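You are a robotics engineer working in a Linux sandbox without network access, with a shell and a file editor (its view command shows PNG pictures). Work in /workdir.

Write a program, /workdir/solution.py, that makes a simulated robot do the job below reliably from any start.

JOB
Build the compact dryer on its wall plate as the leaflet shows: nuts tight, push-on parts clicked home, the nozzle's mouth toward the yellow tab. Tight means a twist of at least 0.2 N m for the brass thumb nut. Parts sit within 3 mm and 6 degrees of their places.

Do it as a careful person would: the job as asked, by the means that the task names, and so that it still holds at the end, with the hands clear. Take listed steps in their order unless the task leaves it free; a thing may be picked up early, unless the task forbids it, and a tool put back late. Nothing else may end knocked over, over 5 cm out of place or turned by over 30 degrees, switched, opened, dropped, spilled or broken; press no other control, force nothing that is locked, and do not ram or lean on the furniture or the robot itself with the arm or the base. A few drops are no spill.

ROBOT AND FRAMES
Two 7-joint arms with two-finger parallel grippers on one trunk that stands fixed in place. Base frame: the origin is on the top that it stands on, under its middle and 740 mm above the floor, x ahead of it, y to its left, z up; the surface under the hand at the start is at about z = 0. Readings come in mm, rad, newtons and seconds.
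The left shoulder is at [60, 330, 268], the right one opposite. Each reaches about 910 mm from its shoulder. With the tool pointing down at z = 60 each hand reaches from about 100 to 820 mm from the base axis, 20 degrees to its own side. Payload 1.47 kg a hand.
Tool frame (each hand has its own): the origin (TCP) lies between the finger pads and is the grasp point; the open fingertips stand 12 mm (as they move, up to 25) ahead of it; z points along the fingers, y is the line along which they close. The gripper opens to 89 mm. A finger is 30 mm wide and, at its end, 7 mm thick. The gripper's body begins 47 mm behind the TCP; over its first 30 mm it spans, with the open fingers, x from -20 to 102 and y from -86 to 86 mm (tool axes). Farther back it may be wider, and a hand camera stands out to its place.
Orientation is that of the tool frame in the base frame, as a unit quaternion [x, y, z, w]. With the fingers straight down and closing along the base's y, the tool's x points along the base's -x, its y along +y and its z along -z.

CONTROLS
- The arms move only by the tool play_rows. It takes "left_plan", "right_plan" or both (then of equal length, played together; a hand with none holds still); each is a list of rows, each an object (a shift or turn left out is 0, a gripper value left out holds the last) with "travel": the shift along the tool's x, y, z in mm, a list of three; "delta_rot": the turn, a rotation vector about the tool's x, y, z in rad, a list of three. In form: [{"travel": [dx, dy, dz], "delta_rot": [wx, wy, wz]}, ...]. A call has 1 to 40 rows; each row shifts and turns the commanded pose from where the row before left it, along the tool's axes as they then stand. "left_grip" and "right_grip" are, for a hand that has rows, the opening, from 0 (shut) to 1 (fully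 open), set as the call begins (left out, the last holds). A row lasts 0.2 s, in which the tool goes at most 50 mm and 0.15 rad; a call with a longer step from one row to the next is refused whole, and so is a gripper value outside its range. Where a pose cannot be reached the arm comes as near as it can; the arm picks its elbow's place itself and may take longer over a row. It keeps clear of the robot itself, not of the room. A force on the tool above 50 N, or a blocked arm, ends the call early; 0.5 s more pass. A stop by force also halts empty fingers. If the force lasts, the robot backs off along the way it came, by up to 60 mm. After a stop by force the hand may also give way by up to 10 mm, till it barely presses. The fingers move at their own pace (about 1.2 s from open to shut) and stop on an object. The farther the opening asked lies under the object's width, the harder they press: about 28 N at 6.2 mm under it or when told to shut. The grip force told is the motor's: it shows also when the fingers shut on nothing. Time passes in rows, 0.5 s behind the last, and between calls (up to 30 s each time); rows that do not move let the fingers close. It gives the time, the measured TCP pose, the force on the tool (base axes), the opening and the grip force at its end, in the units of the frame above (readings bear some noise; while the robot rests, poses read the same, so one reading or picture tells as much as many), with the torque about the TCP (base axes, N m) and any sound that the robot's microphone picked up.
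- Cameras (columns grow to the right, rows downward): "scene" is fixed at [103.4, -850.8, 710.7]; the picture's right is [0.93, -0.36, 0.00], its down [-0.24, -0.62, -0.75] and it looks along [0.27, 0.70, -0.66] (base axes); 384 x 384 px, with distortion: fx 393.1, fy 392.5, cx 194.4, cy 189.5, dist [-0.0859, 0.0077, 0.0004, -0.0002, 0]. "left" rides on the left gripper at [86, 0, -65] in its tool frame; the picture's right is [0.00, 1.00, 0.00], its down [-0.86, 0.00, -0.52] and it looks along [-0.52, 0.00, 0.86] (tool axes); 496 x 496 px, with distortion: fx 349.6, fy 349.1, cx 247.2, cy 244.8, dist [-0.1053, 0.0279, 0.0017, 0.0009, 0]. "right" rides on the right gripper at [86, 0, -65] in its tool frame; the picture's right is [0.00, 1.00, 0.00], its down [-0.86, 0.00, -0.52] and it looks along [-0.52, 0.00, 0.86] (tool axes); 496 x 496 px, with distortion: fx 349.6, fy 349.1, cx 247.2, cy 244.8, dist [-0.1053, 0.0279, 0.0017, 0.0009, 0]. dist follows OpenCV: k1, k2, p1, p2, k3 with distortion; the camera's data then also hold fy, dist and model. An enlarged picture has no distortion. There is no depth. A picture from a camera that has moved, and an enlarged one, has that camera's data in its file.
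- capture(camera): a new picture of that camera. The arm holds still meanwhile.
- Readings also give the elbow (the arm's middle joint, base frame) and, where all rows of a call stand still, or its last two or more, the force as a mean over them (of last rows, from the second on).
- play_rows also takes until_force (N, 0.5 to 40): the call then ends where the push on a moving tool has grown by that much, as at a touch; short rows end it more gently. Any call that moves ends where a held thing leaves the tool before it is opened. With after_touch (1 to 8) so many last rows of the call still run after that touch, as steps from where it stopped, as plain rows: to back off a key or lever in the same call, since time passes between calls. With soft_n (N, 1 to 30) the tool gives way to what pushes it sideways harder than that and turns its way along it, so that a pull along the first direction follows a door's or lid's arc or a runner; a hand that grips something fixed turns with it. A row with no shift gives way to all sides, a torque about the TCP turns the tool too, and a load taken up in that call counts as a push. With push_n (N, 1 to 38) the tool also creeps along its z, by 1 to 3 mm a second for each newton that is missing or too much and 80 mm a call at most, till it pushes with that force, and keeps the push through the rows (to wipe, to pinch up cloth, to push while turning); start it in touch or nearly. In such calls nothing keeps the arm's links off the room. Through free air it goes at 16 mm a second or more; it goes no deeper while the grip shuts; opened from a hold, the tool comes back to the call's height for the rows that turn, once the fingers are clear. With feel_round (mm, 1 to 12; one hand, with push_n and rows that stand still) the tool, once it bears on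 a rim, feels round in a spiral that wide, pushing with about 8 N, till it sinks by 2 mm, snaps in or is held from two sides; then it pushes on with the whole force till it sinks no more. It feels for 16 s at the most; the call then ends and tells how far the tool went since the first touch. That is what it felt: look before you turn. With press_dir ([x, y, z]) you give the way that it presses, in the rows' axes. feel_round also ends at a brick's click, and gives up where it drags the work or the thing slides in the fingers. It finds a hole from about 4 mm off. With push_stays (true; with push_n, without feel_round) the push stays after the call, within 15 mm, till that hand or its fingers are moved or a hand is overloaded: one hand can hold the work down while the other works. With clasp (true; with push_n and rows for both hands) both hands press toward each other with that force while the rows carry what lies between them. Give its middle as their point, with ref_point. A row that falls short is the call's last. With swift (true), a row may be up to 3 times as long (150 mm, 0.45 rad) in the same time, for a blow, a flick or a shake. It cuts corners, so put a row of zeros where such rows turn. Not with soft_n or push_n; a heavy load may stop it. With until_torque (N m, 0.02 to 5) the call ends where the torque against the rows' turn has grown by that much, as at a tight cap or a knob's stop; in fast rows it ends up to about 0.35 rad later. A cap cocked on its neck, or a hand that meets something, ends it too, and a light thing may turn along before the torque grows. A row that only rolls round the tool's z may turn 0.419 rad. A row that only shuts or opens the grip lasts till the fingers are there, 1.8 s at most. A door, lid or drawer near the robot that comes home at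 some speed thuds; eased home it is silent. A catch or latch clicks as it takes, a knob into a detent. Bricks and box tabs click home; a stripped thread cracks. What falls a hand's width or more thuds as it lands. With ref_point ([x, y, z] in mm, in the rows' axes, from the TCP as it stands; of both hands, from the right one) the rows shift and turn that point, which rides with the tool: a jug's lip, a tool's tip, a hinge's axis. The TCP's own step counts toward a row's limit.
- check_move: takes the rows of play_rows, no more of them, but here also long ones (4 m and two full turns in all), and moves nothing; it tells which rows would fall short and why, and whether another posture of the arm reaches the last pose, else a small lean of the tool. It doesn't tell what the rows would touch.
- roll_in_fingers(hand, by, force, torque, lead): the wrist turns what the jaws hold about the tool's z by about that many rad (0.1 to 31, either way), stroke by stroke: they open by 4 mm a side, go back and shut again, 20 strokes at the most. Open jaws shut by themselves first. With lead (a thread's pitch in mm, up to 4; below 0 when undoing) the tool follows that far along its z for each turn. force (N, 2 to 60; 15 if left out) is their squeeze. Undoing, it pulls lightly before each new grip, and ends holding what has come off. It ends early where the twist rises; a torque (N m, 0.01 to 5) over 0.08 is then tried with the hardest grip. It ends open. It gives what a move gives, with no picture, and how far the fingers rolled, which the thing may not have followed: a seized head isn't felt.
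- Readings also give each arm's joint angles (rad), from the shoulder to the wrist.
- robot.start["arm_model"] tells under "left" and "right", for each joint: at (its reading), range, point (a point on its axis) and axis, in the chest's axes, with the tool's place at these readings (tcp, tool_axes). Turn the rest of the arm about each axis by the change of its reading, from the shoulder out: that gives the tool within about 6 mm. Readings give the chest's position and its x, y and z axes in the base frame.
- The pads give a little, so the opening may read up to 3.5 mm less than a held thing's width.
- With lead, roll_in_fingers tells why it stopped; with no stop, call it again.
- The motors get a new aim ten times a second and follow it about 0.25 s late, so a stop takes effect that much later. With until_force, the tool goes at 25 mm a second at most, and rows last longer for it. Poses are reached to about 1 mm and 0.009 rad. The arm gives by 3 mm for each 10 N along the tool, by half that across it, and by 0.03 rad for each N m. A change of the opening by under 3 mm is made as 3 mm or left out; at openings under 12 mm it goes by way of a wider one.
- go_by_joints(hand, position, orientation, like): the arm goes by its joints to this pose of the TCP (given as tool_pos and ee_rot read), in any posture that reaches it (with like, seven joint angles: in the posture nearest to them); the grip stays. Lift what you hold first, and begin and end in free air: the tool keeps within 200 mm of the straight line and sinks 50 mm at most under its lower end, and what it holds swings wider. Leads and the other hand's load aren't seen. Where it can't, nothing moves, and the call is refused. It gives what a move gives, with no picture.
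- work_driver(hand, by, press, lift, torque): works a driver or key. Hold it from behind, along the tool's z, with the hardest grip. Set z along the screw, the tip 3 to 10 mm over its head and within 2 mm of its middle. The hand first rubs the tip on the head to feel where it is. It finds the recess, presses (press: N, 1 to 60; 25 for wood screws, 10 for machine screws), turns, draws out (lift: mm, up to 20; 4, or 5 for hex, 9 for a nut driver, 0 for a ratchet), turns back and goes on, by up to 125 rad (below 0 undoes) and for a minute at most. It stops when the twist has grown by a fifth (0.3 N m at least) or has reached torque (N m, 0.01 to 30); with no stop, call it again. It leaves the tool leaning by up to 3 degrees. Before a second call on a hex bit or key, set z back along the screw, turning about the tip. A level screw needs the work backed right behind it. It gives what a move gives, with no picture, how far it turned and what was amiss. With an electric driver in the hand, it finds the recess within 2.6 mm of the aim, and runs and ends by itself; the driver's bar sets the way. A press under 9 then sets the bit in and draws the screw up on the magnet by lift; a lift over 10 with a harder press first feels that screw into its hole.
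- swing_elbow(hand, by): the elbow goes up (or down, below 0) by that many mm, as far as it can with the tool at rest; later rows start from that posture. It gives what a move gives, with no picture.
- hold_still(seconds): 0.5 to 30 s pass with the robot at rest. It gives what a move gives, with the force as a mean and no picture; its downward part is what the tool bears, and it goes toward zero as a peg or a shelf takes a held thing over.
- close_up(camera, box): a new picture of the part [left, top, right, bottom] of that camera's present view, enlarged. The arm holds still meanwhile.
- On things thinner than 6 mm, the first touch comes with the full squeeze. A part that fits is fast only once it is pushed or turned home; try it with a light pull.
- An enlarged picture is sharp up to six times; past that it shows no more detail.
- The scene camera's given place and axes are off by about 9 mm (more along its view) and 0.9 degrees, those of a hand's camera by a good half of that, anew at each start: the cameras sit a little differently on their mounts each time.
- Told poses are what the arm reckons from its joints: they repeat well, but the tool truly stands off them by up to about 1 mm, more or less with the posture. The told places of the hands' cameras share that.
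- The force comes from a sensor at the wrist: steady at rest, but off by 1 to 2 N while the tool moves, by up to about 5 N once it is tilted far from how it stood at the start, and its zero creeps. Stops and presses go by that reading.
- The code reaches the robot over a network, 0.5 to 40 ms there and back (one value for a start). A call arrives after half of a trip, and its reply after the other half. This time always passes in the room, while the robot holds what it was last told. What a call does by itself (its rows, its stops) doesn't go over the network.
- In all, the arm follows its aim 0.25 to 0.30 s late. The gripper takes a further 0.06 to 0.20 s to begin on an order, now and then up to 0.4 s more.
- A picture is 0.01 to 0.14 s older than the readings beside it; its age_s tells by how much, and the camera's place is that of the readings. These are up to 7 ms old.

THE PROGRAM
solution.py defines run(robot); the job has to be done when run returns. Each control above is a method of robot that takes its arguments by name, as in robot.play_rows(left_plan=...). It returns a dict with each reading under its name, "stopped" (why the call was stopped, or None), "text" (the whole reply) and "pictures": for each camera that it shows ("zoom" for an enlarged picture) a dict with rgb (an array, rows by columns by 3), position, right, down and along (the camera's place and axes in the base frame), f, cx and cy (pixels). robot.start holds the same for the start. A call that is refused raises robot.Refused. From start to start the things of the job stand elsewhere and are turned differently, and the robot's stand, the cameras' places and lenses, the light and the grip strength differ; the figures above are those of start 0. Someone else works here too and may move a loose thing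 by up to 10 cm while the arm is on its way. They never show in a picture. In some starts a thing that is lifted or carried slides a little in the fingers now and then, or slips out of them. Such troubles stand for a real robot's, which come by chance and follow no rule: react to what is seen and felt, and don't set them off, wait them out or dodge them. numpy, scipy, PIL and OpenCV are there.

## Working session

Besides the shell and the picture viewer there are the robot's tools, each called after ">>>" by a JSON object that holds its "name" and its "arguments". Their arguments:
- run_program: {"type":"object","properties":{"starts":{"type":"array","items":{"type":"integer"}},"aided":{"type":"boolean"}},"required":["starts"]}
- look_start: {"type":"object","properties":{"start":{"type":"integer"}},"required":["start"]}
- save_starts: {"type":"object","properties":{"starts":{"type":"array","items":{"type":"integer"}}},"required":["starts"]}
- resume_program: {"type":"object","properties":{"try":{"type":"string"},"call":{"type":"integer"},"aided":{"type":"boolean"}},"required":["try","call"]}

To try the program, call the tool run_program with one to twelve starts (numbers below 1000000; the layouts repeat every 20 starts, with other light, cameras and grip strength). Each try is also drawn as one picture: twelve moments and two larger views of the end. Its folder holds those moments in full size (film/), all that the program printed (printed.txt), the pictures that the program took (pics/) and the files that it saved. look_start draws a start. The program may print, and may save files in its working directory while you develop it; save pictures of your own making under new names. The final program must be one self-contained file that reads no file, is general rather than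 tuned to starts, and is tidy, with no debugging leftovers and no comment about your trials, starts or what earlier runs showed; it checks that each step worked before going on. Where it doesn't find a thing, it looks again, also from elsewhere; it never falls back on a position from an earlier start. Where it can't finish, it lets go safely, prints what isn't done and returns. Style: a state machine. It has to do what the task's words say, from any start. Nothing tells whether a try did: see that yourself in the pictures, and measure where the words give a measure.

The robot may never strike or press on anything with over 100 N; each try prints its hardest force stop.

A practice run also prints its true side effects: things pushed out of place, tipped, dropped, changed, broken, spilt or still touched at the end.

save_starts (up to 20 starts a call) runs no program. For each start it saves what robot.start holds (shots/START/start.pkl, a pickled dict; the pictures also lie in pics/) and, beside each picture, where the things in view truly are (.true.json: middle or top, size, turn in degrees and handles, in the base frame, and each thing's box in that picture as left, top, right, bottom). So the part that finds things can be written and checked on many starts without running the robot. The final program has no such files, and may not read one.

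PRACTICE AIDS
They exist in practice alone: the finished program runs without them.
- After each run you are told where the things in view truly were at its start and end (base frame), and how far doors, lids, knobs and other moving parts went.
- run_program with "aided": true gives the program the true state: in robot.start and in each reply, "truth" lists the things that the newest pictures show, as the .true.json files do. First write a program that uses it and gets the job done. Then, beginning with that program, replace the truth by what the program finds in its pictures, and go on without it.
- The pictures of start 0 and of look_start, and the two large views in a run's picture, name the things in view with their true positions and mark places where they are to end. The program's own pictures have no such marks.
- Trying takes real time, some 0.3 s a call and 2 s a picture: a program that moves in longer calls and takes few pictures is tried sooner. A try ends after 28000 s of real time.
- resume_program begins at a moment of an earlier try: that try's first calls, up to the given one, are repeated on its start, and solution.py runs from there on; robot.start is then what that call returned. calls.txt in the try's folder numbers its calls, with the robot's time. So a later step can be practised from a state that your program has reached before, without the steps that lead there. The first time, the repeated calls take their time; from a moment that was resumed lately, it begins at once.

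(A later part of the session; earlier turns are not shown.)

View /workdir/pics/a.png

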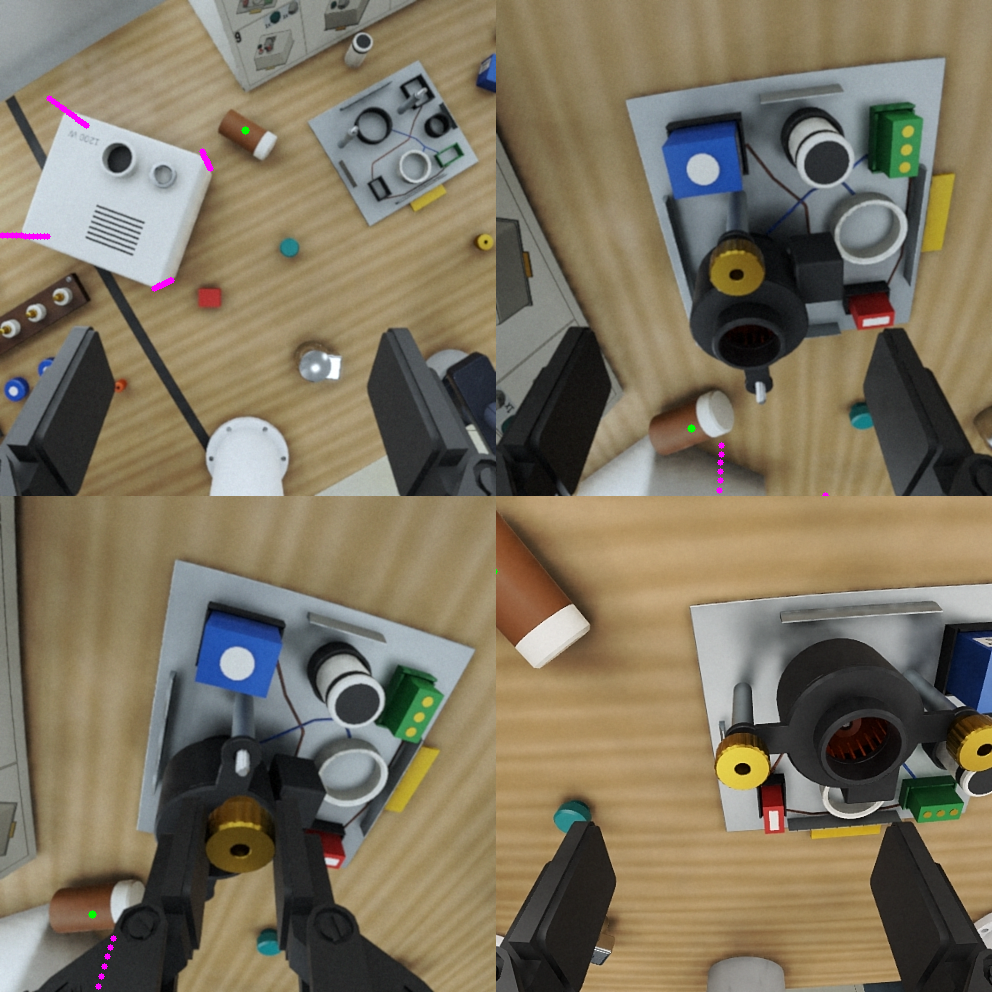

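```bash
cd /workdir; wc -l src/*.py; cat src/h_job.py
```

```text
   229 src/a_geometry.py
   241 src/b_things.py
   153 src/c_vision.py
   282 src/d_search.py
   361 src/e_arm.py
   211 src/f_parts.py
   197 src/g_plan.py
   683 src/h_job.py
  2357 total

# ---------------------------------------------------------------------------
# What is known of the table, and how the hands look at it
# ---------------------------------------------------------------------------

SURVEY_HEIGHT = 520
SURVEY_SPOTS = [(340, 165), (340, -165), (340, 495), (340, -495), (200, 0), (500, 330), (500, -330), (480, 0),
                (220, 560), (220, -560), (480, 600), (480, -600), (230, 200), (230, -200)]
# How far the station reaches to each side of the plate, and how far from its target a hunt looks.
STATION_LEFT, STATION_RIGHT = 460, 550
CLOSE_HUNT, WIDE_HUNT = 20, 125


class Workplace:
    """The two arms, of which one works while the other waits aside, and the things on the table."""

    def __init__(self, robot):
        self.arms = [Arm(robot, side) for side in ("left", "right")]
        self.body = Thing("robot", robot_shape([arm.chain.base for arm in self.arms]))
        self.body.pose = np.eye(4)
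        self.plate, self.leaflet = Assembly("wall plate", plate_shape()), Thing("leaflet", leaflet_shape())
        self.parts = dryer_parts()
        self.bare = set()
        self.plate_seen_by = None

    def things(self, *ignored):
        return [(thing.shape, thing.pose) for thing in (self.body, self.plate, self.leaflet, *self.parts)
                if thing.pose is not None and thing not in ignored]

    def room(self, *ignored):
        return Room(self.things(*ignored))

    def missing(self, surety=0.0):
        """The loose parts whose place isn't known, or not that surely."""
        return [part for part in self.parts if not part.fitted and (part.pose is None or part.surety < surety)]

    def free_spots(self, part):
        """Bare spots of the table within easy reach, those with the most room for the part first."""
        room, middle, rated = self.room(part), self.plate.pose[:3, 3], []
        for cell in self.bare:
            spot = np.array([*cell, 0.0])
            reach = min(np.linalg.norm(spot[:2] - arm.chain.base) for arm in self.arms)
            if 170 < spot[0] < 480 and reach > 255 and np.linalg.norm(spot - middle) < 400:
                space = room.space(spot)
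                rated.append((min(space, 130) - 0.1 * np.linalg.norm(spot - middle), space, spot))
        spots = []
        for _, space, spot in sorted(rated, key=lambda entry: -entry[0]):
            if space > 50 and len(spots) < 10 and all(np.linalg.norm(spot - other) > 60 for other in spots):
                spots.append(spot)
        return spots

    def travel(self, arm, goal, room, then=()):
        """Bring an empty hand to the goal, the other one out of its way first. Tells whether that could be done."""
        if self.arm.cramped():
            self.arm.unwind()
        poses = arm.route(arm.aim, goal, room)
        if poses is None:
            return False
        if arm is not self.arm and not self.arm.parked:
            self.park()
        self.arm = arm
        return arm.travel(poses, then)

    def park(self):
        arm = self.arm
        if not self.travel(arm, arm.chain.aside, self.room()) or abs(arm.joints[2]) > 1 or arm.cramped():
            arm.unwind()
        arm.parked = True

    def visit(self, target, distance, slant, rolls=(0, 60, -60, 120, -120)):
        """Bring a hand's camera to look at the target. Tells whether that could be done."""
        target, room = np.asarray(target, float), self.room()
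        effort = {arm: np.linalg.norm(target[:2] - arm.chain.base) - 120 * (arm is self.arm) for arm in self.arms}
        for arm, roll in itertools.product(sorted(self.arms, key=effort.get), rolls):
            facing = heading(target[:2] - arm.chain.base) + 180 + roll
            if self.travel(arm, viewpoint(target, distance, slant, facing), room):
                if arm.width < FULL_OPENING - 5:
                    arm.grip(FULL_OPENING)
                return True
        return False

    def overview(self):
        """A wide picture from the working hand, and its colours."""
        view = self.arm.look()
        if view.wood is None:
            view.wood = self.arm.wood = wood_colour(view)
        return view, colour_map(view)

    def close_look(self, thing, pose, margin=10):
        corners = place(pose, thing.shape.corners())
        around = brick(*zip(corners.min(0) - margin, corners.max(0) + margin))
        return self.arm.look(around, self.things(thing))

    def note_bare_table(self, view, labels):
        cells = np.array([(x, y, 0) for x in range(100, 600, 20) for y in range(-800, 801, 20)])
        pixels = view.project(cells)
        cells, pixels = cells[view.contains(pixels)], pixels[view.contains(pixels)].astype(int)
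        space = cv2.distanceTransform(np.uint8(labels == 0), cv2.DIST_L2, 3)[pixels[:, 1], pixels[:, 0]]
        self.bare.update((x, y) for x, y, _ in cells[space * view.eye[2] / view.focal > 35])

    def forget_moved_parts(self, view, labels):
        """Give up the places of the parts that should be in the picture, but where it shows bare table."""
        for part in self.parts:
            if part.pose is not None and view.contains(view.project(part.middle()), 20):
                outline = silhouette(view, [(part.shape, part.pose)])
                if np.mean(labels[outline] == 0) > 0.8:
                    log("moved?", part.name)  #DEV
                    part.last_seen, part.pose = part.middle(), None

    def look_for_parts(self, strictly):
        """Take a wide picture, and try the missing parts, resting as usual, on each patch that nothing accounts for.

        Returns the patches that are left, each as a part that it may be and its place.
        """
        view, labels = self.overview()
        self.note_bare_table(view, labels)
        self.forget_moved_parts(view, labels)
        left = []
        for spot in spots(view, labels, self.things()):
            middle = view.on_level(spot.pixel, 0.4 * min(spot.girth, 140)) * (1, 1, 0)
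            likely = [part for part in self.missing(CERTAIN) if 0.5 < spot.girth / part.girth < 1.65
                      and spot.share(part.colours) > 0.6 and spot.share(part.colours[:1]) > 0.15]
            on_station = middle[0] > 0 and -STATION_RIGHT < middle[1] - self.plate.pose[1, 3] < STATION_LEFT
            if likely and spot.stands_alone and np.linalg.norm(middle - self.plate.pose[:3, 3]) < 700:
                size = max(part.size for part in likely) * 0.7 + 10
                close = self.arm.look(middle + brick((-size, size), (-size, size), (0, 40)), self.things())
                fits = []
                for part in sorted(likely, key=lambda part: part.pose is not None):
                    pose, agreed = locate(part.shape, [close], part.rests, middle)
                    fits.append((part.belief(close, pose, agreed), pose, part))
                    show("rec", close, [(part.shape, pose)])  #DEV
                belief, pose, part = best_first(fits)[0]
                needed = PLAUSIBLE if on_station and not strictly else CERTAIN
                if belief > (needed if part.pose is None else max(needed, part.surety)):
                    part.pose, part.surety = pose, belief
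                elif on_station:
                    left += [(part, middle + 25 * Z, CLOSE_HUNT) for part in likely]
        return left

    def hiding_places(self):
        """For each lost part, the places near where it was last seen at which other things might hide it."""
        middle = place(self.plate.pose, 25 * Z)
        for part in self.missing():
            if part.last_seen is not None:
                distance = np.linalg.norm((part.last_seen - middle)[:2])
                if distance < 280:
                    yield part, middle, WIDE_HUNT
                if distance > 120:
                    yield part, part.last_seen * (1, 1, 0) + 25 * Z, WIDE_HUNT

    def look_round(self, target, box, distance):
        """Pictures of the box from above and from the two sides from which the least of the target is hidden."""
        def hidden(roll):
            facing = heading(target[:2] - self.arm.chain.base) + 180 + roll
            eye = (viewpoint(target, distance, 24, facing) @ CAMERA)[:3, 3]
            points = target + 8 * BALL + 6 * Z
            return sum(shape.hides(place(invert(pose), points), place(invert(pose), eye)).sum()
                       for shape, pose in self.things())

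        views, rolls = [], [0, 60, -60, 120, -120]
        for slant in (0, 24, 24):
            if self.visit(target, distance, slant, rolls):
                views.append(self.arm.look(box, self.things()))
            taken = self.arm.chain.describe(self.arm.pose)[3] if slant else np.inf
            rolls = sorted((roll for roll in range(-135, 136, 15) if abs(roll - taken) > 70),
                           key=lambda roll: hidden(roll) + abs(abs(roll) - 75) / 30)
        return views

    def hunt(self, part, target, spread):
        """Look for a part that may lie any way within spread of the target; a wide hunt leads to a close one."""
        wide = spread > CLOSE_HUNT
        reach = spread + part.size / 2
        heights = np.arange(25, self.plate.shape.corners()[:, 2].max() + part.size / 2, 55) if wide else target[2:]
        middles = [np.r_[target[:2], height] for height in heights]
        box = brick(*zip(target[:2] - reach, target[:2] + reach), (heights[0] - 25, heights[-1] + 10))
        views = self.look_round(np.mean(middles, axis=0), box, 260 + spread)
        if len(views) < 2:
            return
        if wide and np.linalg.norm((target - self.plate.pose[:3, 3])[:2]) < 50 and not part.hides_plate:
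            self.sight_plate(views)
        views = [view.searched_for(coloured(colour_map(view), part.colours), self.things()) for view in views]
        keep_hunt(self, part, views, middles, spread)  #DEV
        pose, merit = locate_anyhow(part, views, middles, spread)
        log("hunted", part.name, merit, place(pose, part.centre), pose[:3, 2], part.at_rest(pose))  #DEV
        for view in views: show("hunt", view, [(part.shape, pose)])  #DEV
        twins = [self.plate.pose @ other.seat for other in self.parts if other.fitted and other.name == part.name]
        if any(gap(pose, twin)[0] < 8 for twin in twins):
            return
        if wide and merit > 0.4:
            self.hunt(part, place(pose, part.centre), CLOSE_HUNT)
        elif merit > 0.62:
            part.pose = fit(part.shape, views, part.nearest_rest(pose))[0] if part.at_rest(pose) else pose

    def sight_plate(self, views, in_front=()):
        """Find the plate again, with all that is fitted on it, in these pictures (the widest one first)."""
        plate = self.plate
        for view in views:
            view.blockers[1:] = [*in_front, *self.things(plate, self.body, self.leaflet)]
        plate.pose = shift(z=-plate.pose[2, 3]) @ plate.pose
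        pose, agreed = track(plate.shape, views, plate.pose, 4, NEARBY)
        if agreed < 0.5:
            guesses = [plate.pose @ turn(Z, yaw) for yaw in range(-10, 11)]
            ranked = best_first(scan(plate.shape, views[0], guesses, 1.2, 25))
            fits = [track(plate.shape, views, guess, 4, 2 * NEARBY) for _, guess in ranked[:3]]
            pose, agreed = max([(pose, agreed), *fits], key=lambda entry: entry[1])
        if agreed < 0.7:
            pose, agreed = settle(plate.shape, views, (pose, agreed), NEARBY)
        log("base", agreed, (pose - plate.pose)[:3, 3], heading(pose[:3, 0]), pose[:3, 3])  #DEV
        for view in views: show("base", view, [(plate.shape, pose)])  #DEV
        self.plate_seen_by = self.arm if agreed > 0.42 else None
        if self.plate_seen_by is None:
            raise Setback("the plate is not where it was")
        plate.pose = pose


# ---------------------------------------------------------------------------
# The job, as a state machine: each state is a method that returns the next state
# ---------------------------------------------------------------------------

PATIENCE = 40
# Roll from the arm's own heading, slant and distance.
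CALIBRATION_VIEWS = [(0, 10, 400), (-60, 34, 290), (-130, 18, 270), (60, 36, 340), (130, 22, 280), (90, 20, 260),
                     (-90, 20, 300), (30, 30, 280)]
NUT_TORQUE, NUT_PITCH = 0.3, 1.0
# A push-on part that is this near to its place, and well past the rim of its socket, rests on the catch.
CATCH = 6.5


class Job(Workplace):
    def __init__(self, robot):
        super().__init__(robot)
        self.part, self.transfer, self.held, self.stroke = None, None, None, None
        self.failed_picks, self.uncalibrated = [], list(self.arms)
        self.patience, self.trouble = PATIENCE, None

    def run(self):
        """Each pick and each setback costs patience, and each fitted part restores it."""
        state = self.start
        while state:
            log("STATE", state.__name__, self.part and self.part.name)  #DEV
            try:
                state = state()
            except Setback as setback:
                log("SETBACK", setback)  #DEV
                print(f"Setback with the {(self.part or self.plate).name}: {setback}.")
                self.patience, self.trouble = self.patience - 2, setback
                state = self.recover if self.patience > -8 else self.report

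    def belief_needed(self):
        """After a few setbacks with one part, a poorer picture of it has to do."""
        return PLAUSIBLE if self.patience > PATIENCE - 12 else DOUBTFUL

    # -- getting to know the table

    def start(self):
        for arm in self.arms:
            arm.rise(380)
        for arm in reversed(self.arms):
            arm.unwind()
        return self.find_plate

    def find_plate(self):
        plate = self.plate
        for spot in ([] if plate.pose is None else [plate.pose[:2, 3]]) + SURVEY_SPOTS:
            if self.visit((*spot, 0), SURVEY_HEIGHT, 0):
                view, labels = self.overview()
                for patch in spots(view, labels, self.things(plate)):
                    if 120 < patch.girth < 260:
                        pose, agreed = locate(plate.shape, [view], [(np.eye(4), 360)], view.on_level(patch.pixel, 0))
                        log("plate", agreed, pose[:3, 3])  #DEV
                        if agreed > 0.48 and view.contains(view.project(pose[:3, 3]), 60):
                            plate.pose, self.plate_seen_by = pose, self.arm
                            return self.find_leaflet if self.leaflet.pose is None else self.calibrate_cameras
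        raise Setback("the plate was not found")

    def find_leaflet(self):
        """The leaflet stands behind the plate; it is the one thing tall enough to be in a hand's way."""
        leaflet = self.leaflet
        leaflet.pose = behind = self.plate.pose @ shift(x=180)
< truncated lines 291-388 >
            arm.grip(width)
        self.lose_sight()
        raise Setback(f"no hand reaches the {part.name}")

    def drag(self):
        """Press lightly on the part's top and draw it into the open."""
        arm, (tool, way) = self.arm, self.stroke
        self.lose_sight()
        arm.move(tool @ shift(z=-10))
        if arm.feel(20 * tool[:3, 2], 3, stride=1.5):
            arm.move(shift(z=-1.5) @ arm.aim)
            arm.feel(way, 15)
            self.part.last_seen += way / 2
        return self.back_off

    def approach(self, transfer, room):
        """Bring the hand over the part, if the whole transfer can be done. Tells whether it can."""
        arm, part = transfer.arm, transfer.part
        pick, put = part.pose @ transfer.grip, transfer.goal @ transfer.grip
        if any(arm is other and np.all(np.less(gap(pick, pose), (10, 25))) for other, pose in self.failed_picks):
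            return False
        onward = transfer.planned_route(room)
        if onward is None:
            return False
        if transfer.final and part.hides_plate and self.plate_seen_by is not arm:
            if not self.travel(arm, shift(z=HOVER) @ put, self.room()):
                return False
            self.sight_plate([arm.look()])
        return self.travel(arm, pick @ shift(z=-HOVER), self.room(), then=[[pick], onward, [put]])

    def inspect(self):
        """See that the part is still there and lies as was thought, and just where."""
        part, before = self.part, self.part.pose
        view = self.close_look(part, before, 15)
        pose, agreed = track(part.shape, [view], before, 5, ON_TABLE if part.at_rest(before) else ASKEW)
        if part.at_rest(before):
            fresh, fresh_agreed = locate(part.shape, [view], part.rests, part.middle() * (1, 1, 0))
            log("inspect evidence", evidence(part.shape, [view], pose), evidence(part.shape, [view], fresh), gap(pose, fresh))  #DEV
            if evidence(part.shape, [view], fresh) > evidence(part.shape, [view], pose) + 3:
                pose, agreed = fresh, fresh_agreed
        pose = part.nearest_alike(pose, before)
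        distance, angle = gap(pose, before)
        log("inspect", distance, angle)  #DEV
        as_thought = distance < 8 and angle < 8
        agreed = max(agreed, fit(part.shape, [view], pose, NEARBY, (2, 1.2, 0.8))[1])
        show("insp", view, [(part.shape, pose)])  #DEV
        if part.belief(view, pose, agreed) < (self.belief_needed() if as_thought else CERTAIN):
            self.lose_sight()
            raise Setback(f"the {part.name} is not where it was")
        part.pose = pose
        return self.grasp if as_thought else self.choose

    def grasp(self):
        arm, part, transfer = self.arm, self.part, self.transfer
        tool = part.pose @ transfer.grip
        arm.move(tool @ shift(z=-40), width=transfer.opening)
        met = arm.feel(tool[:3, 3] - arm.aim[:3, 3], 6)
        view = self.close_look(part, part.pose)
        pose, agreed = max(fit(part.shape, [view], part.pose, NEARBY, (3, 2, 1.2, 0.8)),
                           track(part.shape, [view], part.pose, 3, NEARBY), key=lambda entry: entry[1])
        if met or part.belief(view, pose, agreed) < DOUBTFUL:
            show("grasp", view, [(part.shape, pose)])  #DEV
            self.lose_sight()
            raise Setback("the fingers met something on their way down" if met else f"the {part.name} has moved")
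        log("grasp off", agreed, (invert(arm.pose) @ pose - invert(transfer.grip))[:3, 3])  #DEV
        transfer.origin, pose = part.pose, part.nearest_alike(pose, part.pose)
        arm.grip(max(transfer.width - 12, 0))
        if not self.holding():
            self.lose_sight()
            raise Setback(f"the fingers did not close on the {part.name}")
        self.held, part.pose = part.squared_up(invert(arm.pose) @ pose, invert(transfer.grip), transfer.width), None
        return self.try_pull if transfer.final and gap(pose, transfer.goal)[0] < 8 else self.carry

    def holding(self):
        return -5 < self.arm.width - self.transfer.width < 2.5

    def lose_sight(self):
        self.part.last_seen, self.part.pose = self.part.middle(), None

    def try_pull(self):
        """Lift a part off the plate gently; if it is fast there already, it stays."""
        low = self.arm.aim
        if self.arm.feel(6 * Z, 5, stride=1) and self.holding():
            self.arm.move(low)
            self.part.fast = True
            return self.tighten if self.part.thread else self.release
        return self.carry

    # -- carrying it

    def carry(self):
        arm, room = self.arm, self.room()
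        for lowest in (0, 2, 4):
            if arm.travel(self.transfer.carrying(arm.aim, self.held, room, ALL_LEVELS[lowest:])):
                return self.align if self.transfer.final else self.set_down
        raise Cornered(f"there is no way to carry the {self.part.name}")

    def measure_hold(self):
        """See how the part sits in the fingers; returns the picture and how well it bears that out."""
        arm, part = self.arm, self.part
        if not self.holding():
            raise Setback(f"the {part.name} has slipped out of the fingers")
        view = self.close_look(part, arm.pose @ self.held, 14)
        del view.blockers[1:]
        held, agreed = part.in_fingers(view, arm.pose, self.held)
        show("hold", view, [(part.shape, arm.pose @ held)])  #DEV
        if agreed > DOUBTFUL * part.clarity:
            self.held = held
        return view, agreed / part.clarity

    def set_down(self):
        arm, part, transfer = self.arm, self.part, self.transfer
        self.measure_hold()
        arm.move(shift(z=10) @ transfer.goal @ invert(self.held))
        arm.feel(-20 * Z, 2.5, stride=1.5)
        arm.grip(transfer.width + 16)
        part.pose, self.held = part.nearest_rest(transfer.goal), None
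        arm.move(arm.pose @ shift(z=-HOVER))
        return self.survey

    # -- fitting it

    def sight_seat(self, views, in_front=()):
        """Find the plate again; the part's goal follows it."""
        seat = invert(self.plate.pose) @ self.transfer.goal
        self.sight_plate(views, in_front)
        self.transfer.goal = self.plate.pose @ seat

    def align(self):
        """See the held part and what it goes on in the same pictures, and bring it right over its seat."""
        arm, part, transfer = self.arm, self.part, self.transfer
        for _ in range(4):
            view, belief = self.measure_hold()
            if belief < self.belief_needed():
                raise Setback(f"it can't be seen how the {part.name} sits in the fingers")
            if not part.hides_plate:
                self.sight_seat([arm.look(), view], [(part.shape, arm.pose @ self.held)])
            goal = shift(z=part.entry + 4) @ transfer.goal @ invert(self.held)
            distance, angle = gap(goal, arm.pose)
            arm.move(goal)
            if distance < 3 and angle < 2:
                break
        if part.name in OFFSET: arm.move(shift(*OFFSET[part.name]) @ goal)  #DEV
        return self.insert

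    def height_over_seat(self):
        return (self.arm.pose @ self.held - self.transfer.goal)[2, 3]

    def insert(self):
        """Lower the part till it touches; where it stops short, feel round in widening circles."""
        arm, part, transfer = self.arm, self.part, self.transfer
        above, arm.heard_snap = arm.aim, False
        on_catch = min(CATCH, part.entry - 5)
        for radius in (0, 0.8, 1.6, 2.4, 3.2):
            if radius:
                arm.wiggle(radius, 6)
            arm.feel(-(self.height_over_seat() + 3) * Z, 4, stride=2)
            log("touch", radius, self.height_over_seat(), arm.force, (arm.pose - above)[:2, 3])  #DEV
            if not self.holding():
                raise Setback(f"the {part.name} has slipped out of the fingers")
            if self.height_over_seat() < part.thread + (on_catch if part.click and radius else 2.8):
                return self.tighten if part.thread else self.push
        arm.move(shift(z=(above - arm.pose)[2, 3] + 4) @ arm.pose, stride=10)
        transfer.tries += 1
        if transfer.tries > 1 or part.hides_plate:
            self.plate_seen_by = None
            raise Setback(f"the {part.name} did not find its seat")
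        return self.align

    def push(self):
        self.arm.feel(-(self.height_over_seat() + 9) * Z, 18 if self.part.click else 10, stride=1.5)
        self.part.fast = self.arm.heard_snap
        log("pushed", self.height_over_seat(), self.arm.force)  #DEV
        return self.release

    def tighten(self):
        """Take the nut afresh, with the wrist's axis on the stud's, and run it down till the twist is reached."""
        arm, part, transfer = self.arm, self.part, self.transfer
        upright = frame((arm.pose @ self.held)[:3, 3], transfer.goal[:3, :3])
        arm.grip(transfer.width + 10)
        part.pose, self.held = upright, None
        arm.move(upright @ transfer.grip)
        for _ in range(5):
            arm.call("roll_in_fingers", hand=arm.side, by=31, force=15, torque=NUT_TORQUE, lead=NUT_PITCH)
            if arm.stopped:
                break
        part.fast = "torque asked" in arm.stopped
        return self.release

    def release(self):
        arm, part, transfer = self.arm, self.part, self.transfer
        arm.grip(transfer.width + 8)
        part.pose, self.held = transfer.goal, None
        arm.move(shift(z=45) @ arm.pose)
        return self.press if part.click and not part.fast else self.verify

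    def press(self):
        """Push the part home with the shut fingers on its top."""
        arm, part, transfer = self.arm, self.part, self.transfer
        top = place(transfer.goal, (0, 0, part.click))
        above = frame(top + (fingertip(0) + 20) * Z, (transfer.goal @ transfer.grip)[:3, :3])
        arm.move(above)
        arm.grip(0)
        for force in (33, 40):
            arm.move(shift(z=-14) @ above)
            arm.feel(-24 * Z, force, stride=1.5)
            log("press", force, arm.pose[2, 3] - fingertip(0) - top[2])  #DEV
            if arm.heard_snap:
                break
        part.fast = arm.heard_snap
        arm.move(shift(z=10) @ above)
        return self.verify

    def verify(self):
        """The part is fitted if it has clicked or taken the twist where it should, and is seen in its seat."""
        arm, part, transfer = self.arm, self.part, self.transfer
        arm.grip(FULL_OPENING)
        view = arm.look()
        if not part.hides_plate:
            self.sight_seat([view])
        view.blockers[1:] = self.things(part)
        pose, agreed = fit(part.shape, [view], transfer.goal, SEATED, (2.5, 1.6, 1.2, 0.8))
        loose, better = max((fit(part.shape, [view], shift(z=height) @ transfer.goal, ANYHOW, (5, 3, 2, 1.2, 0.8))
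                             for height in (0, part.entry / 2, part.entry)), key=lambda entry: entry[1])
        log("verify", agreed, (pose - transfer.goal)[:3, 3], np.degrees(rotvec_of(pose @ invert(transfer.goal))), "loose", better, (loose - transfer.goal)[:3, 3], np.degrees(rotvec_of(loose @ invert(transfer.goal))), part.fast)  #DEV
        show("ver", view, [(part.shape, pose)])  #DEV
        if better > agreed + 0.15:
            pose, agreed = loose, better
        to_centre = shift(*part.centre)
        distance, angle = gap(part.nearest_alike(pose, transfer.goal) @ to_centre, transfer.goal @ to_centre)
        seen_home = agreed > 0.35 and distance < 3.5 and angle < 8
        if not (part.fast if part.click else seen_home and (part.fast or not part.thread)):
            part.last_seen, part.pose = part.middle(), pose if agreed > 0.35 else None
            raise Setback(f"the {part.name} is not home")
        part.pose, part.fitted = None, True
        self.plate.take_in(part)
        self.patience, self.failed_picks = PATIENCE, []
        checkpoint(self)  #DEV
        return self.choose

    # -- when something went wrong, and the end

    def recover(self):
        """Get clear of whatever is near the fingers; a part that is still held goes back on the table."""
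        arm, part = self.arm, self.part
        if self.held is not None:
            arm.grip(max(self.transfer.width - 12, 0))
            if self.holding():
                return self.step_aside if isinstance(self.trouble, Cornered) else self.put_back
            part.last_seen, self.held = place(arm.pose @ self.held, part.centre), None
            self.failed_picks.pop()
        return self.back_off

    def step_aside(self):
        """Try the carry again from a little way off."""
        self.transfer.sidesteps += 1
        if self.transfer.sidesteps < 4 and self.arm.sidestep(self.room(), place(self.held, self.part.skin)):
            return self.carry
        return self.put_back

    def put_back(self):
        arm, part, transfer = self.arm, self.part, self.transfer
        here, room = arm.pose @ self.held, self.room()
        if gap(here, transfer.origin)[0] > 5 and self.patience > -4:
            rest = part.resting(frame(axes=part.nearest_rest(here)[:3, :3]))
            goals = [shift(*spot) @ rest for spot in self.free_spots(part)]
            transfer.final = False
            for transfer.goal in [transfer.origin] + goals if part.at_rest(transfer.origin) else goals:
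                if arm.travel(transfer.carrying(arm.aim, self.held, room)):
                    return self.set_down
        arm.feel(-(place(here, part.skin)[:, 2].min() + 5) * Z, 2.5)
        part.last_seen, self.held = place(arm.pose @ self.held, part.centre), None
        return self.back_off

    def back_off(self):
        """Draw the hand back the way that it points, or else up, or else any way that is free."""
        arm = self.arm
        if self.transfer is not None and arm.width < self.transfer.width + 6:
            arm.grip(max(arm.width, self.transfer.width) + 8)
        upright = arm.chain.compose(arm.chain.describe(arm.pose) * (1, 1, 1, 1, 0, 0) + (0, 0, 120, 0, 0, 0))
        outward = shift(60, arm.chain.base[1] / 4) @ upright
        for goal in (arm.pose @ shift(z=-HOVER), shift(z=HOVER) @ arm.pose, upright, outward):
            if arm.pose[2, 3] < 250 and arm.can_follow([straight(arm.pose, goal)]):
                arm.play(rows_through(arm.pose, straight(arm.pose, goal)))
                break
        else:
            if isinstance(self.trouble, Cornered) or arm.pose[2, 3] < 250:
                arm.sidestep(self.room())
        return self.survey if self.patience > 0 else self.finish

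    def finish(self):
        if not self.arm.parked:
            self.park()
        return self.report

    def report(self):
        undone = [part.name for part in self.parts if not part.fitted]
        print(f"Not fitted: {', '.join(undone)} ({self.trouble})." if undone else "The dryer is built.")


def run(robot):
    robot = Spy(robot)  #DEV
    job = Job(robot)
    resume(job)  #DEV
    job.run()
```

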